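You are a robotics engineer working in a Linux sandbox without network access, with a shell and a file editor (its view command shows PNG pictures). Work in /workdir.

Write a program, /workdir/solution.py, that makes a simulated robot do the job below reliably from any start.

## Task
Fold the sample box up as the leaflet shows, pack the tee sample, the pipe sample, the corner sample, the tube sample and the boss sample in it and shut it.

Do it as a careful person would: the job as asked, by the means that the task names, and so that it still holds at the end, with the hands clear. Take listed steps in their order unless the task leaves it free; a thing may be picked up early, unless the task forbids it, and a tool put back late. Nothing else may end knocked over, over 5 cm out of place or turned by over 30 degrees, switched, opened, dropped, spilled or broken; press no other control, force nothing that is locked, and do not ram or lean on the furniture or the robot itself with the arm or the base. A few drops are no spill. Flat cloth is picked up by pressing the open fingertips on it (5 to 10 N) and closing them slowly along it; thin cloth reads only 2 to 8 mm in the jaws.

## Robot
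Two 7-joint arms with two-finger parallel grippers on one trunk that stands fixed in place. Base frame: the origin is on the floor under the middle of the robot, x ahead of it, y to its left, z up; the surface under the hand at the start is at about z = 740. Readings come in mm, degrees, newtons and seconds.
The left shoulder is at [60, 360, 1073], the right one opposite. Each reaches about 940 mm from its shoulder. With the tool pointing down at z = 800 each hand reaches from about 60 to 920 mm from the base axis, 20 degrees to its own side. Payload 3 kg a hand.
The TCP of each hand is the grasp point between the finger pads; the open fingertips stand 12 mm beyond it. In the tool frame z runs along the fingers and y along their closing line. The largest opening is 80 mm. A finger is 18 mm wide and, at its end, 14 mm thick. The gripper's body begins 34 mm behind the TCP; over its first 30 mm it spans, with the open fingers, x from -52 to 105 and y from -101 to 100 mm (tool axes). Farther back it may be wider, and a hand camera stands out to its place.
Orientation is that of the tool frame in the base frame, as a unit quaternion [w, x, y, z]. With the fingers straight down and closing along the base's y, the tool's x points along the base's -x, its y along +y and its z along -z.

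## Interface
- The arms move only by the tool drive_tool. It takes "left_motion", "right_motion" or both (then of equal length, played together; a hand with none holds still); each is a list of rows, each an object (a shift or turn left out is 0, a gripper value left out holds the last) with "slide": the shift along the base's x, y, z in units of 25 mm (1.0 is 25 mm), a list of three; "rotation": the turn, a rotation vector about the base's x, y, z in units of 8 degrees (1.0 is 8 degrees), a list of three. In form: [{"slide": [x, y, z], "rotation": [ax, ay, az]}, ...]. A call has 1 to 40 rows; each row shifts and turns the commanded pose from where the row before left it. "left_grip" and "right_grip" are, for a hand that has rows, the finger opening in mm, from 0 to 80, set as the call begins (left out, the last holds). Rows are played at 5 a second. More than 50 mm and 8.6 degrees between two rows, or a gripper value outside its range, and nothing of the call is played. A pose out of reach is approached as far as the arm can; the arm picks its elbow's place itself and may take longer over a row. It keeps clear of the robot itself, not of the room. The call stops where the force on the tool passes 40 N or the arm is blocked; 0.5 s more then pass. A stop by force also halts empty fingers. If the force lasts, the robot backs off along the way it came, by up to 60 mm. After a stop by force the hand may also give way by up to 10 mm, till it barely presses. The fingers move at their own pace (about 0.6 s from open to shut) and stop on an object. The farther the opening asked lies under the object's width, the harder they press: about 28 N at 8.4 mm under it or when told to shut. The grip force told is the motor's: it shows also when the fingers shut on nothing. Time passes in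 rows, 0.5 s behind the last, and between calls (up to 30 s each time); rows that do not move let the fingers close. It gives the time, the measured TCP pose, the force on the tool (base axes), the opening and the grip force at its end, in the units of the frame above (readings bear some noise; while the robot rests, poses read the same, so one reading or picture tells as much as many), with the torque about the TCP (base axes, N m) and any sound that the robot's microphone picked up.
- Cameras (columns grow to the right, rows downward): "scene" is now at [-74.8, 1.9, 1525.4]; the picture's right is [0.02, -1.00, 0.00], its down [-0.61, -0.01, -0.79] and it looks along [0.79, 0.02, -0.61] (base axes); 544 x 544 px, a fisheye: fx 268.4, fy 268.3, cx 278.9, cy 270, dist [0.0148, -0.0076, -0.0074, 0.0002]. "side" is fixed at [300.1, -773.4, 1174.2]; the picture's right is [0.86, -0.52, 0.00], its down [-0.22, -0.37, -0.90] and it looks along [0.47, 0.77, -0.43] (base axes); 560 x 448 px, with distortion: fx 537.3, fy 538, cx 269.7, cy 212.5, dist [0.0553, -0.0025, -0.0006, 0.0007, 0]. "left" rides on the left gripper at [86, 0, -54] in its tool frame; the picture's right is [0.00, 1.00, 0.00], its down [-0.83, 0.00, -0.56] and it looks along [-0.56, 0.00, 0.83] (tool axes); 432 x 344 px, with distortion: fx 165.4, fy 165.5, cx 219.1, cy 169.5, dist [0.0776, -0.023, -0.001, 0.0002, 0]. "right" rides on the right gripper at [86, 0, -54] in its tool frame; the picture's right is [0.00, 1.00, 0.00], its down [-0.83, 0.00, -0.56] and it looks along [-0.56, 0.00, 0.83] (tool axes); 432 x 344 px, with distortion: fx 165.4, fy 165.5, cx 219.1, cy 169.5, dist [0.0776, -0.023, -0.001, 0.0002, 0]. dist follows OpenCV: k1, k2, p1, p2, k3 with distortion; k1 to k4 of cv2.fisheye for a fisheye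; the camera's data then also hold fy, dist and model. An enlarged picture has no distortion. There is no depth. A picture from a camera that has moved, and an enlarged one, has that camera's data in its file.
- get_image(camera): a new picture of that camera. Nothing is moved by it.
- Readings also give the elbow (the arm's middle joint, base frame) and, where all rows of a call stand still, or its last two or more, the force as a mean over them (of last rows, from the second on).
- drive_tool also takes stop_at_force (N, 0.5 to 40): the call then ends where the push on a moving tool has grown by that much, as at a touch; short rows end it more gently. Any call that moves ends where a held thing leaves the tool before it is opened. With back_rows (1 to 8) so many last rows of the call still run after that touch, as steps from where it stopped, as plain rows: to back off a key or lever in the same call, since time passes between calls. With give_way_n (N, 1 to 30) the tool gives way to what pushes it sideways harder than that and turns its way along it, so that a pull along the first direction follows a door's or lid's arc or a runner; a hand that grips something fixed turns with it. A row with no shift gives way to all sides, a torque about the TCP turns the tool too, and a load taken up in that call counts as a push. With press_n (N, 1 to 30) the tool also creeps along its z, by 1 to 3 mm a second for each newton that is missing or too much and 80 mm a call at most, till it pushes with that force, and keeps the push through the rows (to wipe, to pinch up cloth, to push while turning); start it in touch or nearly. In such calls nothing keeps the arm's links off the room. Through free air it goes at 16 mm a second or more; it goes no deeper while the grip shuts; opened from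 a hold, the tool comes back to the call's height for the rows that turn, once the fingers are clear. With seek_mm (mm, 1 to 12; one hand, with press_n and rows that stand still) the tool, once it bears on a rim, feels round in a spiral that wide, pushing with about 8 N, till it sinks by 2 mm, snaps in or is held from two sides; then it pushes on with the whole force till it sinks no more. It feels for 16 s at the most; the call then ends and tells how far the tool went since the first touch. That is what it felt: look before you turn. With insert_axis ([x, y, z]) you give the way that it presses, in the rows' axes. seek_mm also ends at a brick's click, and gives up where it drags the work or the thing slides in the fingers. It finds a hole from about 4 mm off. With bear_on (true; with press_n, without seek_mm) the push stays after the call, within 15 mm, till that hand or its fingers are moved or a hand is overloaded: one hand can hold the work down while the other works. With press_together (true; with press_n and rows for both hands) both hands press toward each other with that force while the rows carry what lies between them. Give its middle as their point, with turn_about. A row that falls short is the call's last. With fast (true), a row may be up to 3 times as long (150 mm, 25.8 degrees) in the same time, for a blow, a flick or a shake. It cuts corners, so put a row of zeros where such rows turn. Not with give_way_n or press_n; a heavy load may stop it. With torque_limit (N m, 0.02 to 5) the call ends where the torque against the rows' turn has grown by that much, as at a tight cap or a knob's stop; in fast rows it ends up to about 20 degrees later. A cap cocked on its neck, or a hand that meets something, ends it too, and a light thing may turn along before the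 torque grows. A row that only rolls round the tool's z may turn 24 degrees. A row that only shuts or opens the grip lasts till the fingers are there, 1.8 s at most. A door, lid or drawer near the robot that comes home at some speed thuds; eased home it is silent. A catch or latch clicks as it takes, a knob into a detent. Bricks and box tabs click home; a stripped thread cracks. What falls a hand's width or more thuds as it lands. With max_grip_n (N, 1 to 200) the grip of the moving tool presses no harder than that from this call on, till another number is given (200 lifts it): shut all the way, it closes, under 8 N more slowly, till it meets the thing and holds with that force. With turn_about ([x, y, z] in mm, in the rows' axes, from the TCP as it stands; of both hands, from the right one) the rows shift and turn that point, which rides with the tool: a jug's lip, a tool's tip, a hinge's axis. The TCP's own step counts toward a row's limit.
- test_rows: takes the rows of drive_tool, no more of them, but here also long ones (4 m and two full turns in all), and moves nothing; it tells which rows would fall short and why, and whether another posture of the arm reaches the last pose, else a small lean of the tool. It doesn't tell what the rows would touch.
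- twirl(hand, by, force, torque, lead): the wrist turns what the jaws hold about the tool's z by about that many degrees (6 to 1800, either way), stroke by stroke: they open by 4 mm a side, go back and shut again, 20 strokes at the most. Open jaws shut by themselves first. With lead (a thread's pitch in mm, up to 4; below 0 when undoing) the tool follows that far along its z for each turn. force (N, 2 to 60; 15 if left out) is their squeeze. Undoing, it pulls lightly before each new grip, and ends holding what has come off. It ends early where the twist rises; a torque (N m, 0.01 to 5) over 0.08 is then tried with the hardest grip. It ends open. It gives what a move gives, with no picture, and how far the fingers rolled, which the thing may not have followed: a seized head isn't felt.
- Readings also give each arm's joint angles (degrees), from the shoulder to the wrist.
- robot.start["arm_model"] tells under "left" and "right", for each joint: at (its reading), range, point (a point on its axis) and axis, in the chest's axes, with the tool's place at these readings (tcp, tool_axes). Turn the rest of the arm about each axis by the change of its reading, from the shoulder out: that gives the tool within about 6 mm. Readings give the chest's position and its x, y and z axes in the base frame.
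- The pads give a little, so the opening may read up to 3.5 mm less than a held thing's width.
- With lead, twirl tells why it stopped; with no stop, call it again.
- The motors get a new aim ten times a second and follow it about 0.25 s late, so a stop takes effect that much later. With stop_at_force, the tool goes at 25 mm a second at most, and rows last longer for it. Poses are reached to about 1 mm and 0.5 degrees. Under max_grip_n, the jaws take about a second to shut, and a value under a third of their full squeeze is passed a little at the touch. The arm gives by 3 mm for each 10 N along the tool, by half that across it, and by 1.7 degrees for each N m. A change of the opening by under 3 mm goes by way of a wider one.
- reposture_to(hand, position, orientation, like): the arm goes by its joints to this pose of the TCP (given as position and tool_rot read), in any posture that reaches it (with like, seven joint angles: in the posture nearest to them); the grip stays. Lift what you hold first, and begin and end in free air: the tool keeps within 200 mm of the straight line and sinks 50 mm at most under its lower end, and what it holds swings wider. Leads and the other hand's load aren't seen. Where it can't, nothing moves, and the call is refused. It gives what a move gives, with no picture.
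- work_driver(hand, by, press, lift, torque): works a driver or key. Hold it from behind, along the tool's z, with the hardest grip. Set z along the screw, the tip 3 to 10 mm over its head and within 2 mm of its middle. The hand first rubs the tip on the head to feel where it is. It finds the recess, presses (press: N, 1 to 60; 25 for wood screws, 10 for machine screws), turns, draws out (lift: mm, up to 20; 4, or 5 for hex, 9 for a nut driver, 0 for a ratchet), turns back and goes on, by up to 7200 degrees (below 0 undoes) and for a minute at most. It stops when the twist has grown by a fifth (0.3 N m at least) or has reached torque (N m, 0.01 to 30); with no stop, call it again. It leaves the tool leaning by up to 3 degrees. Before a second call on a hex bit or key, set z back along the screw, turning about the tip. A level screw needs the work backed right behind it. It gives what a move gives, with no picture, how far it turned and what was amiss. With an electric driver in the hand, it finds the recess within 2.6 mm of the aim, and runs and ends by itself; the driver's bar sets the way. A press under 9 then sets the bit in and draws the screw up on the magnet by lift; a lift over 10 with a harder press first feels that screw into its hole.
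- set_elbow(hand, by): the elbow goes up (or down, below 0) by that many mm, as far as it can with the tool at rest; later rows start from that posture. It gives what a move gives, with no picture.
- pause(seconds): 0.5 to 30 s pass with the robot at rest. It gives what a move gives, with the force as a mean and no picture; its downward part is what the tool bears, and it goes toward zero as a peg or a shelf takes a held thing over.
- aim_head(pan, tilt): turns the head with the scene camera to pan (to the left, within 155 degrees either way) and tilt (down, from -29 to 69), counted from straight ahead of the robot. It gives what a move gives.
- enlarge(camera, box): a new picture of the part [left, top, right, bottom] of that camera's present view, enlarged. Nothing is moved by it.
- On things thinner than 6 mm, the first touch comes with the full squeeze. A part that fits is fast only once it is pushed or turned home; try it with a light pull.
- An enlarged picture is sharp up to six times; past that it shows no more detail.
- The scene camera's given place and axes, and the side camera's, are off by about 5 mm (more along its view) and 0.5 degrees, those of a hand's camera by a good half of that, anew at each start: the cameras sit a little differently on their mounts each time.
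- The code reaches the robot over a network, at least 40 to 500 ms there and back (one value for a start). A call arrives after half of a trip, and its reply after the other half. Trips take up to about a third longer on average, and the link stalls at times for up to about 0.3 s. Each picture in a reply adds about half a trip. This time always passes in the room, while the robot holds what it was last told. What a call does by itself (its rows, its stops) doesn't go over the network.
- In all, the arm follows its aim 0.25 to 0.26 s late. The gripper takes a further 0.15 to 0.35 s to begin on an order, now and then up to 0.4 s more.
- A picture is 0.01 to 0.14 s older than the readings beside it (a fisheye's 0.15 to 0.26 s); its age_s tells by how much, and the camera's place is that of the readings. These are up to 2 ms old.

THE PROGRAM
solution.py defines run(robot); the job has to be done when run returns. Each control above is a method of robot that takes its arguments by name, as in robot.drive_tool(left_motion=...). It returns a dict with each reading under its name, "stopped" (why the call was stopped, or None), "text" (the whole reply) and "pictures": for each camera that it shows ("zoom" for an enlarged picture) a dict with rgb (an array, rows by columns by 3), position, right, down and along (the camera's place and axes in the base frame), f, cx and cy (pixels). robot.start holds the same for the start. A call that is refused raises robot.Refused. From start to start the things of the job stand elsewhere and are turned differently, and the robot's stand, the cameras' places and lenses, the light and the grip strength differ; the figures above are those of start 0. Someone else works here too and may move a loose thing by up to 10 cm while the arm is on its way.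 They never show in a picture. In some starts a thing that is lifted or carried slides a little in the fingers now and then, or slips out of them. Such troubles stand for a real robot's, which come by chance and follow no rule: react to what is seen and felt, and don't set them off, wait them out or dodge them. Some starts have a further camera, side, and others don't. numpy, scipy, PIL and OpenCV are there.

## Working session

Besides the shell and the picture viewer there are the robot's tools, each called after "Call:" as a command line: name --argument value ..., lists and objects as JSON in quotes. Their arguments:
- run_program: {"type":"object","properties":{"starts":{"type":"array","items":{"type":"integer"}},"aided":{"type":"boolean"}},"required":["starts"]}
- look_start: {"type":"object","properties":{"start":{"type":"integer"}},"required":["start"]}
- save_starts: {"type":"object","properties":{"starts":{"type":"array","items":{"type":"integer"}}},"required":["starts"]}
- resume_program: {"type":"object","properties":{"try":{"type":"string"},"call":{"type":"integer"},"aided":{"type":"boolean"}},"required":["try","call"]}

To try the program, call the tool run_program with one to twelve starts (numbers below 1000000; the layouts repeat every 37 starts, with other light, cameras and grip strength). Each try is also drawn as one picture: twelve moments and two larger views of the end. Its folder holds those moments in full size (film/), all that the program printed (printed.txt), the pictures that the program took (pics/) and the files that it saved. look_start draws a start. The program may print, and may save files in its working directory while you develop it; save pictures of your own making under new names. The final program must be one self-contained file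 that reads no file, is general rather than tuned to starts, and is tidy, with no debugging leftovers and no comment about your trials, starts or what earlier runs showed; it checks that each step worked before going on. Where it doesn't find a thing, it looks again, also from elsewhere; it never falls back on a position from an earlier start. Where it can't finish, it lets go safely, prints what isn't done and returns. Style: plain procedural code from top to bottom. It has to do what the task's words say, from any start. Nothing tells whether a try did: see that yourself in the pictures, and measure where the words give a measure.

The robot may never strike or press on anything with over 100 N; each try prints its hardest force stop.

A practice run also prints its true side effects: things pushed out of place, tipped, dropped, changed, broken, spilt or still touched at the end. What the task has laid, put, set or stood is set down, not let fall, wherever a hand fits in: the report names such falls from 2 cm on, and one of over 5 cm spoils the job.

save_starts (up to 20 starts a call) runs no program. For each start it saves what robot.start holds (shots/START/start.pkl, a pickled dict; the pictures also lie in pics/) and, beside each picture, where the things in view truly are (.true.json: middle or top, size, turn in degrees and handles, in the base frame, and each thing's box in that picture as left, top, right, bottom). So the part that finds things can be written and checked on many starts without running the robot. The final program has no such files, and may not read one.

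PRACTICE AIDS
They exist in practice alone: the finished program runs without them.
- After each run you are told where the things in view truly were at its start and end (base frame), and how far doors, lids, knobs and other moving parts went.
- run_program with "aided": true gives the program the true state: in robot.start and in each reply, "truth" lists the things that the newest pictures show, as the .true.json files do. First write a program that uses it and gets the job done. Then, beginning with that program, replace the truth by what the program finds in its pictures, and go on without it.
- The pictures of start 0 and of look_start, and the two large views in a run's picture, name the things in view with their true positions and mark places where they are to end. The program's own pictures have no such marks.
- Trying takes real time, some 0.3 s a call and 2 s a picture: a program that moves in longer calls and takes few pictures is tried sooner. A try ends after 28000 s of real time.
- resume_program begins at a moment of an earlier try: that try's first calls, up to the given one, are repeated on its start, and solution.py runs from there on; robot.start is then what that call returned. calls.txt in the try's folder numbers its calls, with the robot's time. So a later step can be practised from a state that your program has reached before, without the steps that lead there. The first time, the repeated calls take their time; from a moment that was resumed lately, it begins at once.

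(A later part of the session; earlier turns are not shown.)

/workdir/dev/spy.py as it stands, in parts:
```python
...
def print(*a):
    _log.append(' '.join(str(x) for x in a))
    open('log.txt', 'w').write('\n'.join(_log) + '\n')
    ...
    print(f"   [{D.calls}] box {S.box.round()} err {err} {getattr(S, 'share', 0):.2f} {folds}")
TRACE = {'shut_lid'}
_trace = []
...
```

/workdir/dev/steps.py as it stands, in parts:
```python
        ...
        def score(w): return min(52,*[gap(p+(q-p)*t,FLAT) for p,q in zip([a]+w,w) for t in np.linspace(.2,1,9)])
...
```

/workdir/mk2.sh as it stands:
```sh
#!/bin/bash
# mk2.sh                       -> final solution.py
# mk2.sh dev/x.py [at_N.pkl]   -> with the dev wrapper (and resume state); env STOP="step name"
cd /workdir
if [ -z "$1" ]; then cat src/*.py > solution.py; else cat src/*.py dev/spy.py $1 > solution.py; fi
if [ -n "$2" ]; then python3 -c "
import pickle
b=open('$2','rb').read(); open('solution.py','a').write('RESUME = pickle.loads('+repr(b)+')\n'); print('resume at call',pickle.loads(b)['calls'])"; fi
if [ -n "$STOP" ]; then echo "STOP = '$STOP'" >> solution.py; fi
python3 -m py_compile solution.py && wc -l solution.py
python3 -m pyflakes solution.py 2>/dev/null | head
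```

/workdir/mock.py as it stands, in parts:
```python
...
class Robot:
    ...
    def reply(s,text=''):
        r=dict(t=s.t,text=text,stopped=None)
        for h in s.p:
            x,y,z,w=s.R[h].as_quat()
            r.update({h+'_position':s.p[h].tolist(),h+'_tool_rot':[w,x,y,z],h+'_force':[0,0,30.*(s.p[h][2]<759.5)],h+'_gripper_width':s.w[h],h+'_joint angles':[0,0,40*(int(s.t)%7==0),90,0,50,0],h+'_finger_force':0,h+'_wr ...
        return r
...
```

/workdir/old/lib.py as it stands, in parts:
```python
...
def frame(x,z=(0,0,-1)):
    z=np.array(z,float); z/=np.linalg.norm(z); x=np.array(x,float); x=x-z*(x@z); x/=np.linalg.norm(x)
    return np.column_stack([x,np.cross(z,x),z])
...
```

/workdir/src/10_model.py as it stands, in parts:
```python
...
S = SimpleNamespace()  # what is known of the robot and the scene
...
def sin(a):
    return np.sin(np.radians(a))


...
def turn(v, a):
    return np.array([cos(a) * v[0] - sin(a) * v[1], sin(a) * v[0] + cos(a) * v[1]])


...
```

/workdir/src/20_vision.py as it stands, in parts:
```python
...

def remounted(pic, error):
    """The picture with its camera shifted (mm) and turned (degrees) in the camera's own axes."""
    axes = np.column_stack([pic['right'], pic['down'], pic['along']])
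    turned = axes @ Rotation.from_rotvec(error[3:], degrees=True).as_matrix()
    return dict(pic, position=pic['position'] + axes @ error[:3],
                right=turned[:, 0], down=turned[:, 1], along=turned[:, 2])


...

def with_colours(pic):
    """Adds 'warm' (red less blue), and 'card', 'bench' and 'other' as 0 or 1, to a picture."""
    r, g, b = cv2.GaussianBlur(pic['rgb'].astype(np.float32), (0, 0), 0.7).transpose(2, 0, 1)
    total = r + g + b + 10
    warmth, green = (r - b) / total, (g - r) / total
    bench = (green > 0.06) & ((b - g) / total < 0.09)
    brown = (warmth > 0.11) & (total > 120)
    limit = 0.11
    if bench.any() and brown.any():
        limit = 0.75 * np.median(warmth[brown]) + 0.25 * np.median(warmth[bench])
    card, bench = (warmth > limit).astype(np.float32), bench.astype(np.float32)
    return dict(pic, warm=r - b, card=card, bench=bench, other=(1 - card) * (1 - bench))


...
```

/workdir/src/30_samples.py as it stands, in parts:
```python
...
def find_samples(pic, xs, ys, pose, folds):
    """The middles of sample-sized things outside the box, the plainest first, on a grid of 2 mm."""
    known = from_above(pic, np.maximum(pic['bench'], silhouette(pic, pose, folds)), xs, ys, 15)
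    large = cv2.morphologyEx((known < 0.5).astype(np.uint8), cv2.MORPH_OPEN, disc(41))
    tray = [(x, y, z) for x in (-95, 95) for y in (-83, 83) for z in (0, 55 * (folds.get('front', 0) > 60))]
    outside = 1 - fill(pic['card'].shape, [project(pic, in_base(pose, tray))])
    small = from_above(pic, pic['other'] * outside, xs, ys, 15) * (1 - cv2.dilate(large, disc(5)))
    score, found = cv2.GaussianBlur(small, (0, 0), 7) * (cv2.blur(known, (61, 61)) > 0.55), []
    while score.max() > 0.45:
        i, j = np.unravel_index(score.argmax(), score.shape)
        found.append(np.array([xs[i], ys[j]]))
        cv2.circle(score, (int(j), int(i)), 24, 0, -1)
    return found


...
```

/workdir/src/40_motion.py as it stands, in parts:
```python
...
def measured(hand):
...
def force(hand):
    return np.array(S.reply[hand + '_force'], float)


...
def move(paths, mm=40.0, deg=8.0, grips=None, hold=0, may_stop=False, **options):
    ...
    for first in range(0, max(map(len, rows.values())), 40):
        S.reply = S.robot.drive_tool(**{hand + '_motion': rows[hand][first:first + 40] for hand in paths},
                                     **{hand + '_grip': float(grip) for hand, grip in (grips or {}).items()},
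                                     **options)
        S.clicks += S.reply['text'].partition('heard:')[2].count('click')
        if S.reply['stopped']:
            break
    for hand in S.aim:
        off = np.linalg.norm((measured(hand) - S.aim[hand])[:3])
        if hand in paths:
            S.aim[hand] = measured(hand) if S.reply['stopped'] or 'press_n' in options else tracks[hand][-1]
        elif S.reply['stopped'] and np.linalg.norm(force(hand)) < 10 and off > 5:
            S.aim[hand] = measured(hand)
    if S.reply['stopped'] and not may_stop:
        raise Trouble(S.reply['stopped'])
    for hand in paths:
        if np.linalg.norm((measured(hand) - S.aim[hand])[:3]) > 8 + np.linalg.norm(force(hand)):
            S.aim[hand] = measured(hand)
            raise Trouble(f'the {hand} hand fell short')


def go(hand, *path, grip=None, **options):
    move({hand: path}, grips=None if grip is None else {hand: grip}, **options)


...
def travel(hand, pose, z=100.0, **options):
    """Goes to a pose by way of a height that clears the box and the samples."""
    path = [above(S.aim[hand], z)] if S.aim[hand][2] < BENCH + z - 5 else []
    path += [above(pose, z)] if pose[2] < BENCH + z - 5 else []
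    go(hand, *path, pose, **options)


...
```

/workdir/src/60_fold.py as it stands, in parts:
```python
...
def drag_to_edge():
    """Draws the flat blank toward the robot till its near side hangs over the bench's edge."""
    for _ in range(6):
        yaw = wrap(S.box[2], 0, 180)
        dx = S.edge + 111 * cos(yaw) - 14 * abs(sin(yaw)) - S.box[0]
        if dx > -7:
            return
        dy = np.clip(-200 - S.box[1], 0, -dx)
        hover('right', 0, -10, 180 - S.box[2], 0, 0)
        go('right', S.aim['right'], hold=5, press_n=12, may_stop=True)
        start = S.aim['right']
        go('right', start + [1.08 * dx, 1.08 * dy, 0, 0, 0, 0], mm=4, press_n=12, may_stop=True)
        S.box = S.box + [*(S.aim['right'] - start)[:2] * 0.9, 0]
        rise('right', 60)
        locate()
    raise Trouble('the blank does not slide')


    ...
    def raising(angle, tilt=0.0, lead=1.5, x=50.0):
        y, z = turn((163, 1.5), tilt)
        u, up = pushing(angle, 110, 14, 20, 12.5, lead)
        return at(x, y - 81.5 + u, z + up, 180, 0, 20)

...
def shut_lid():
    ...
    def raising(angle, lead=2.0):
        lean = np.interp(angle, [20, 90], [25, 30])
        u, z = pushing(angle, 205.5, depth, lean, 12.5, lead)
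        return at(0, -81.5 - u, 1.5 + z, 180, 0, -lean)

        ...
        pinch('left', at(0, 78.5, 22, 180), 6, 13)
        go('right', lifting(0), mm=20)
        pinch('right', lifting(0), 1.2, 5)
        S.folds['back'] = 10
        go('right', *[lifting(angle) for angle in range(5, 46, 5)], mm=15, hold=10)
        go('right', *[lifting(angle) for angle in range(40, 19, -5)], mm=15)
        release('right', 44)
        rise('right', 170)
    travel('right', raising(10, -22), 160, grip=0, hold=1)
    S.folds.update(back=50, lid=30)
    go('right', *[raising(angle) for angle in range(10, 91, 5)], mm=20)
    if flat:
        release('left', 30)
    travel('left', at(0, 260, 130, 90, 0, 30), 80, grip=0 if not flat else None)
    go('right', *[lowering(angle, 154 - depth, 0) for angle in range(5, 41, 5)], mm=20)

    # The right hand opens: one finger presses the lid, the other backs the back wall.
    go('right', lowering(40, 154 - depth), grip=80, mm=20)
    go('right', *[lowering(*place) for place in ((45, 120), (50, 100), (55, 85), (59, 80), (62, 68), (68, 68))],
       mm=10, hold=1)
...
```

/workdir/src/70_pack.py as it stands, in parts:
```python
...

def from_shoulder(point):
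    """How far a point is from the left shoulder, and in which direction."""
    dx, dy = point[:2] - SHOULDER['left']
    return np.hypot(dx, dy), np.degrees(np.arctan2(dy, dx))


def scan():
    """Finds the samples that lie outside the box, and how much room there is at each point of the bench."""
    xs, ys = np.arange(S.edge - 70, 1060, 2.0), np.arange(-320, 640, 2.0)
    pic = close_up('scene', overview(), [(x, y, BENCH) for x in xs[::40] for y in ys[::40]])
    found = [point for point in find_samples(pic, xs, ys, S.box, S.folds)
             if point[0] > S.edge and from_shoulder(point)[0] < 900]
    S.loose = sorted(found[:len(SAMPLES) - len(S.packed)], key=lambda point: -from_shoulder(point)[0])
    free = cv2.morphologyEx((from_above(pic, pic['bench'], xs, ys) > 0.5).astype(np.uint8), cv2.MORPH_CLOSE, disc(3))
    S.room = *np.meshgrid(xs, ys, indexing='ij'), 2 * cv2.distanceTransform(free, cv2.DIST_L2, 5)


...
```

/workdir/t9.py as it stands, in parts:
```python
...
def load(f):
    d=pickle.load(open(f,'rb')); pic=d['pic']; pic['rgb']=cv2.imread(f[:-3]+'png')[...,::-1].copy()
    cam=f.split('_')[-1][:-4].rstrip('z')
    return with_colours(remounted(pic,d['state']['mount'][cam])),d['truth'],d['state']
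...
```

View /workdir/pics/s.png

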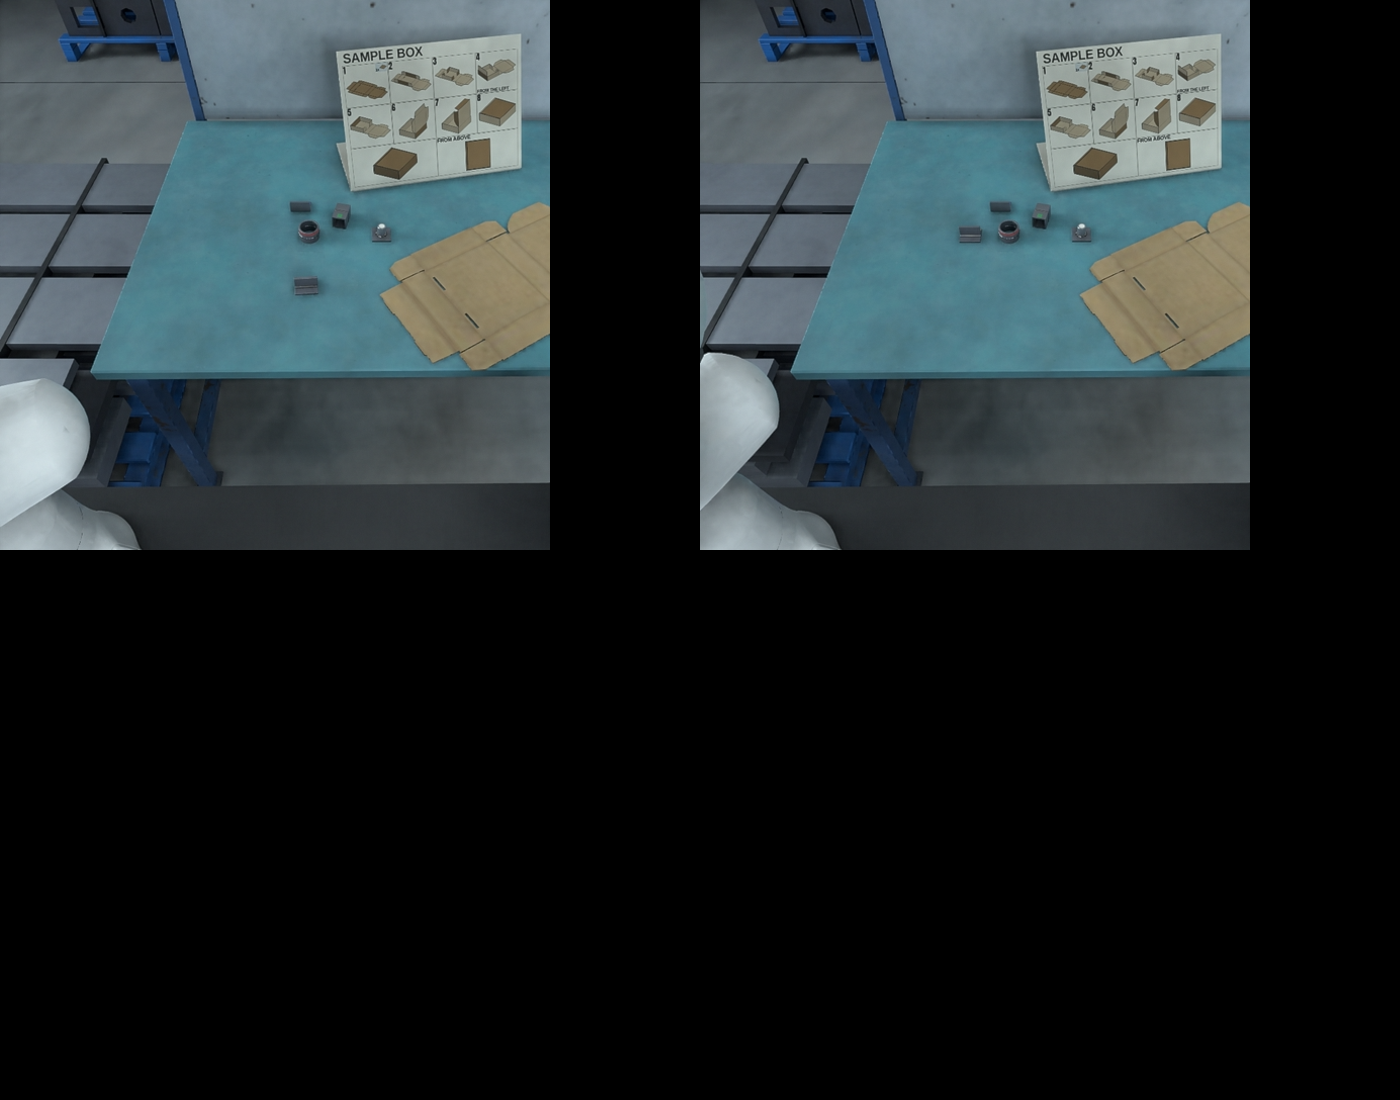

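```bash
cd /workdir && cat > t13.py <<'E'
import glob,pickle,sys,cv2,numpy as np
src=''.join(open(f).read() for f in sorted(glob.glob('src/*.py')))
G={}; exec(src.replace("score.max() > 0.45","score.max() > 0.1").replace("score.max() > 0.28","score.max() > 0.1").replace("found.append(np.array([xs[i], ys[j]]))","found.append(np.array([xs[i], ys[j], score.max()]))"),G)
T=[];F=[]
for f in sorted(sum([glob.glob(f'runs/{r}_start*/p*_scenez.pkl') for r in sys.argv[1:]],[])):
    d=pickle.load(open(f,'rb')); st=d['state']
    if st['folds'].get('back'): continue
    pic=dict(d['pic'],rgb=cv2.imread(f[:-3]+'png')[...,::-1]); pic=G['with_colours'](G['remounted'](pic,st['mount']['scene']))
    xs,ys=np.arange(st['edge']-70,1060,2.),np.arange(-320,640,2.)
    found=[p for p in G['find_samples'](pic,xs,ys,st['box'],st['folds']) if p[0]>st['edge'] and G['from_shoulder'](p)[0]<900]
    tr={k:np.array(v['centre'][:2]) for k,v in d['truth'].items() if k.endswith(' sample')}
    for p in found:
        near=[k for k in tr if np.linalg.norm(tr[k]-p[:2])<28]
        (T if near else F).append((round(p[2],2),near[:1],p[:2].tolist(),f[5:-11]))
print(len(T),*sorted(T)[:10],sep='\n'); print('false',*sorted(F)[::-1][:12],sep='\n')
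E
python3 t13.py 045 047 048
```

```text
476
(np.float64(0.11), ['corner sample'], [738.5, 106.0], '048_start1/p0106')
(np.float64(0.14), ['boss sample'], [824.5, 342.0], '047_start17/p0123')
(np.float64(0.15), ['boss sample'], [824.5, 342.0], '047_start17/p0107')
(np.float64(0.16), ['corner sample'], [738.5, 116.0], '048_start1/p0100')
(np.float64(0.46), ['pipe sample'], [528.5, 238.0], '048_start1/p0056')
(np.float64(0.46), ['pipe sample'], [530.5, 240.0], '048_start1/p0036')
(np.float64(0.47), ['pipe sample'], [652.5, 96.0], '048_start1/p0122')
(np.float64(0.48), ['pipe sample'], [532.5, 240.0], '048_start1/p0067')
(np.float64(0.48), ['pipe sample'], [652.5, 96.0], '048_start1/p0083')
(np.float64(0.48), ['pipe sample'], [652.5, 96.0], '048_start1/p0100')
false
(np.float64(0.4), [], [779.5, 0.0], '048_start7/p0017')
(np.float64(0.36), [], [757.5, 268.0], '048_start7/p0361')
(np.float64(0.36), [], [757.5, 268.0], '048_start7/p0087')
(np.float64(0.36), [], [757.5, 268.0], '048_start7/p0071')
(np.float64(0.36), [], [757.5, 268.0], '048_start7/p0055')
(np.float64(0.36), [], [757.5, 268.0], '048_start7/p0036')
(np.float64(0.35), [], [757.5, 268.0], '048_start7/p0319')
(np.float64(0.35), [], [757.5, 268.0], '048_start7/p0296')
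(np.float64(0.35), [], [757.5, 268.0], '048_start7/p0103')
(np.float64(0.34), [], [757.5, 268.0], '048_start7/p0340')
(np.float64(0.34), [], [757.5, 268.0], '048_start7/p0272')
(np.float64(0.33), [], [564.5, 344.0], '045_start17/p0273')
```

```bash
cd /workdir && cat > t14.py <<'E'
import glob,pickle,sys,cv2,numpy as np
src=''.join(open(f).read() for f in sorted(glob.glob('src/*.py')))
G={}; exec(src,G)
out=[]
for f in ['runs/048_start1/p0100_scenez','runs/048_start7/p0017_scenez','runs/047_start17/p0107_scenez']:
    d=pickle.load(open(f+'.pkl','rb')); st=d['state']
    pic=dict(d['pic'],rgb=cv2.imread(f+'.png')[...,::-1]); pic=G['with_colours'](G['remounted'](pic,st['mount']['scene']))
    xs,ys=np.arange(1000,550,-1.),np.arange(400,-150,-1.)
    rgb=G['from_above'](pic,np.ascontiguousarray(pic['rgb']),xs,ys,15)
    cl=G['from_above'](pic,np.dstack([pic['card'],pic['other'],pic['bench']])*255,xs,ys,15).astype(np.uint8)
    r,g,b=cv2.GaussianBlur(rgb.astype(np.float32),(0,0),1).transpose(2,0,1); gr=(g-r)/(r+g+b+10)
    print(np.percentile(gr[gr>.04],[5,25,50,75,95]))
    out.append(np.hstack([np.clip(rgb*1.6,0,255).astype(np.uint8),cl,np.dstack([np.clip(gr*1500,0,255)]*3).astype(np.uint8)]))
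cv2.imwrite('pics/s.png',np.vstack(out)[...,::-1])
E
python3 t14.py
```

```text
[0.11879551 0.13225102 0.13855869 0.14492795 0.15197672]
[0.09310805 0.10720045 0.11256452 0.11922192 0.12771429]
[0.08418941 0.09292664 0.09871715 0.10645092 0.11488554]
```

View /workdir/pics/s.png

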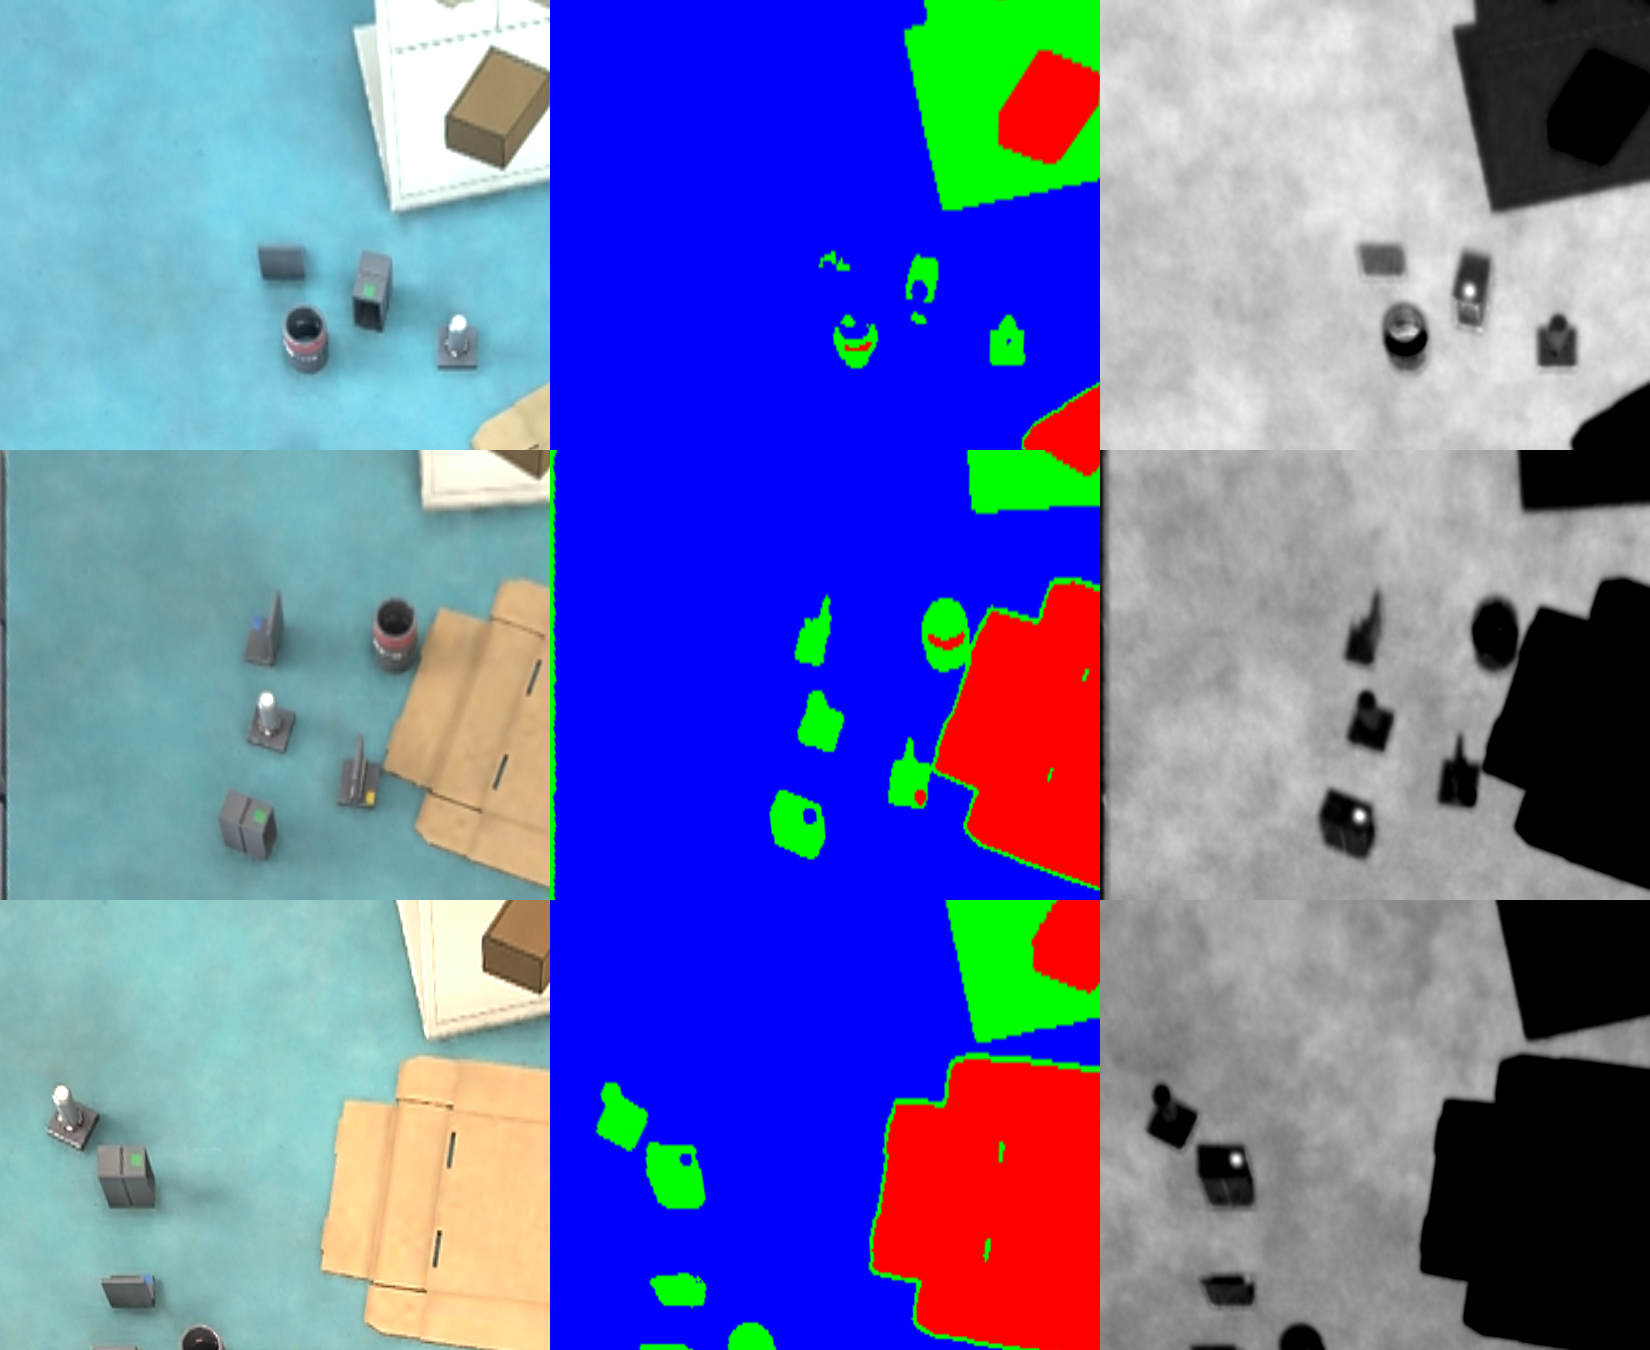

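```bash
cd /workdir && cat > ed.py <<'E'
def sub(f,a,b,n=1):
    f=f if '/' in f else __import__('glob').glob(f'/workdir/src/{f}*')[0]
    s=open(f).read(); assert s.count(a)>=1,(f,a); assert n==0 or s.count(a)==n,(f,a,s.count(a)); open(f,'w').write(s.replace(a,b))
E
grep -n "def with_colours" src/*.py; python3 - <<'E'
from ed import sub
sub('20',"""    bench = (green > 0.06) & ((b - g) / total < 0.09)
    brown = (warmth > 0.11) & (total > 120)
    limit = 0.11
    if bench.any() and brown.any():
        limit = 0.75 * np.median(warmth[brown]) + 0.25 * np.median(warmth[bench])
""","""    bench = (green > 0.06) & ((b - g) / total < 0.09)
    brown = (warmth > 0.11) & (total > 120)
    limit = 0.11
    if bench.any() and brown.any():
        limit = 0.75 * np.median(warmth[brown]) + 0.25 * np.median(warmth[bench])
    if bench.any():
        bench &= green > np.median(green[bench]) - 0.042
""")
E
python3 t13.py 045 047 048; python3 - <<'E'
import pickle,numpy as np,cv2,glob
for k in range(0,37):
    st=pickle.load(open(f'shots/{k}/start.pkl','rb')); o=[]
    for c in ('scene','right','left'):
        r,g,b=cv2.GaussianBlur(st['pictures'][c]['rgb'].astype(np.float32),(0,0),.7).transpose(2,0,1); t=r+g+b+10; gr=(g-r)/t
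        m=(gr>.06)&((b-g)/t<.09); o.append(f'{np.median(gr[m]):.3f}/{np.median(((b-g)/t)[m]):.2f}')
    print(k,*o,end=' | ')
E
```

```text
src/20_vision.py:35:def with_colours(pic):
477
(np.float64(0.14), ['boss sample'], [824.5, 342.0], '047_start17/p0123')
(np.float64(0.15), ['boss sample'], [824.5, 342.0], '047_start17/p0107')
(np.float64(0.57), ['pipe sample'], [626.5, 264.0], '047_start27/p0093')
(np.float64(0.57), ['pipe sample'], [626.5, 266.0], '047_start27/p0076')
(np.float64(0.58), ['pipe sample'], [626.5, 264.0], '047_start27/p0307')
(np.float64(0.59), ['pipe sample'], [626.5, 264.0], '047_start27/p0328')
(np.float64(0.59), ['pipe sample'], [626.5, 266.0], '047_start27/p0265')
(np.float64(0.59), ['pipe sample'], [626.5, 266.0], '047_start27/p0289')
(np.float64(0.6), ['corner sample'], [740.5, 118.0], '048_start1/p0100')
(np.float64(0.61), ['corner sample'], [740.5, 118.0], '048_start1/p0106')
false
(np.float64(0.44), [], [779.5, -2.0], '048_start7/p0017')
(np.float64(0.43), [], [759.5, 268.0], '048_start7/p0087')
(np.float64(0.41), [], [757.5, 268.0], '048_start7/p0296')
(np.float64(0.41), [], [757.5, 268.0], '048_start7/p0071')
(np.float64(0.4), [], [757.5, 268.0], '048_start7/p0361')
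(np.float64(0.4), [], [757.5, 268.0], '048_start7/p0340')
(np.float64(0.4), [], [757.5, 268.0], '048_start7/p0319')
(np.float64(0.4), [], [757.5, 268.0], '048_start7/p0272')
(np.float64(0.4), [], [757.5, 268.0], '048_start7/p0103')
(np.float64(0.4), [], [757.5, 268.0], '048_start7/p0055')
(np.float64(0.4), [], [757.5, 268.0], '048_start7/p0036')
(np.float64(0.37), [], [672.5, 278.0], '047_start27/p0328')
0 0.123/0.04 0.113/0.03 0.110/0.03 | 1 0.135/0.04 0.128/0.04 0.116/0.04 | 2 0.128/0.05 0.116/0.03 0.124/0.05 | 3 0.118/0.02 0.100/0.00 0.108/0.01 | 4 0.127/0.03 0.120/0.03 0.112/0.03 | 5 0.123/0.03 0.113/0.05 0.106/0.04 | 6 0.112/0.04 0.097/0.03 0.123/0.06 | 7 0.113/0.01 0.104/0.00 0.112/0.01 | 8 0.107/0.03 0.094/0.02 0.089/0.02 | 9 0.104/0.01 0.110/0.01 0.097/-0.00 | 10 0.103/0.02 0.095/0.02 0.088/0.01 | 11 0.114/0.02 0.104/0.01 0.106/0.02 | 12 0.121/0.05 0.112/0.05 0.128/0.07 | 13 0.112/0.04 0.131/0.06 0.110/0.03 | 14 0.120/0.04 0.122/0.04 0.124/0.04 | 15 0.091/0.01 0.093/0.02 0.103/0.02 | 16 0.117/0.02 0.105/0.01 0.115/0.02 | 17 0.100/-0.01 0.096/0.03 0.101/0.02 | 18 0.113/0.04 0.101/0.03 0.110/0.03 | 19 0.098/0.01 0.084/-0.00 0.081/0.01 | 20 0.098/0.02 0.104/0.03 0.099/0.03 | 21 0.111/0.02 0.108/0.03 0.104/0.03 | 22 0.125/0.04 0.105/0.02 0.117/0.04 | 23 0.104/0.02 0.096/0.01 0.101/0.02 | 24 0.101/0.03 0.096/0.02 0.102/0.01 | 25 0.115/0.02 0.104/0.02 0.107/0.02 | 26 0.125/0.05 0.124/0.04 0.116/0.03 | 27 0.122/0.03 0.118/0.03 0.115/0.03 | 28 0.098/0.00 0.104/0.01 0.116/0.02 | 29 0.108/0.04 0.105/0.03 0.104/0.03 | 30 0.119/0.05 0.113/0.06 0.110/0.04 | 31 0.120/0.02 0.100/0.01 0.101/0.00 | 32 0.107/0.00 0.103/0.01 0.111/0.02 | 33 0.110/0.02 0.115/0.01 0.107/0.02 | 34 0.101/0.01 0.109/0.01 0.105/0.00 | 35 0.111/0.03 0.099/0.04 0.109/0.04 | 36 0.117/0.03 0.102/0.03 0.084/0.01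 | 
```

```bash
cd /workdir && python3 - <<'E'
from ed import sub
sub('20',"""    bench = (green > 0.06) & ((b - g) / total < 0.09)
    brown = (warmth > 0.11) & (total > 120)
    limit = 0.11
    if bench.any() and brown.any():
        limit = 0.75 * np.median(warmth[brown]) + 0.25 * np.median(warmth[bench])
    if bench.any():
        bench &= green > np.median(green[bench]) - 0.042
""","""    bench, brown = (green > 0.05) & (blue < 0.12), (warmth > 0.11) & (total > 120)
    limit = 0.11
    if bench.any() and brown.any():
        limit = 0.75 * np.median(warmth[brown]) + 0.25 * np.median(warmth[bench])
    if bench.any():
        bench = (green > np.median(green[bench]) - 0.042) & (blue < np.median(blue[bench]) + 0.055)
""")
sub('20',"warmth, green = (r - b) / total, (g - r) / total","warmth, green, blue = (r - b) / total, (g - r) / total, (b - g) / total")
sub('30',"score.max() > 0.45","score.max() > 0.5")
sub('40',"""        if np.linalg.norm((measured(hand) - S.aim[hand])[:3]) > 8 + np.linalg.norm(force(hand)):
""","""        off = np.linalg.norm((measured(hand) - S.aim[hand])[:3])
        if 'out of reach' in S.reply['text'] and off > 8 + np.linalg.norm(force(hand)):
""")
sub('60',"""        if dx > -7:
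            return
        dy = np.clip(-200 - S.box[1], 0, -dx)
""","""        dy = max(0, 117 * sin(yaw) - 140 - S.box[1])
        if dx > -7 and dy < 25:
            return
        dx = min(dx, 0)
""")
sub('60',"""    travel('right', raising(10, -22), 160, grip=0, hold=1)
    S.folds.update(back=50, lid=30)
    go('right', *[raising(angle) for angle in range(10, 91, 5)], mm=20)
""","""    travel('right', raising(10, -8) + [*turn((0, -50), S.frame[2]), 0, 0, 0, 0], 160, grip=0, hold=1)
    S.folds.update(back=50, lid=30)
    go('right', raising(10, -8), *[raising(angle) for angle in range(10, 91, 5)], mm=15)
""")
sub('dev/spy.py',"TRACE = {'shut_lid'}","TRACE = {'shut_lid', 'front_wall'}")
sub('/workdir/t13.py','"score.max() > 0.28"','"score.max() > 0.5"')
E
python3 t13.py 048 | head -16; ./mk2.sh dev/d1.py && python3 mock.py 2
```

```text
220
(np.float64(0.6), ['corner sample'], [740.5, 118.0], '048_start1/p0100')
(np.float64(0.6), ['corner sample'], [740.5, 118.0], '048_start1/p0122')
(np.float64(0.61), ['corner sample'], [740.5, 118.0], '048_start1/p0106')
(np.float64(0.63), ['pipe sample'], [664.5, 96.0], '048_start1/p0083')
(np.float64(0.64), ['pipe sample'], [542.5, 242.0], '048_start1/p0036')
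(np.float64(0.64), ['tube sample'], [722.5, 28.0], '048_start1/p0106')
(np.float64(0.64), ['tube sample'], [724.5, 26.0], '048_start1/p0036')
(np.float64(0.64), ['tube sample'], [724.5, 26.0], '048_start1/p0056')
(np.float64(0.64), ['tube sample'], [724.5, 26.0], '048_start1/p0067')
(np.float64(0.64), ['tube sample'], [724.5, 26.0], '048_start1/p0083')
false
(np.float64(0.44), [], [779.5, 0.0], '048_start7/p0017')
(np.float64(0.43), [], [759.5, 268.0], '048_start7/p0087')
(np.float64(0.41), [], [757.5, 268.0], '048_start7/p0296')
(np.float64(0.4), [], [757.5, 268.0], '048_start7/p0361')
1258 solution.py
mock time 40
The box is folded, packed and shut.
t=343
```

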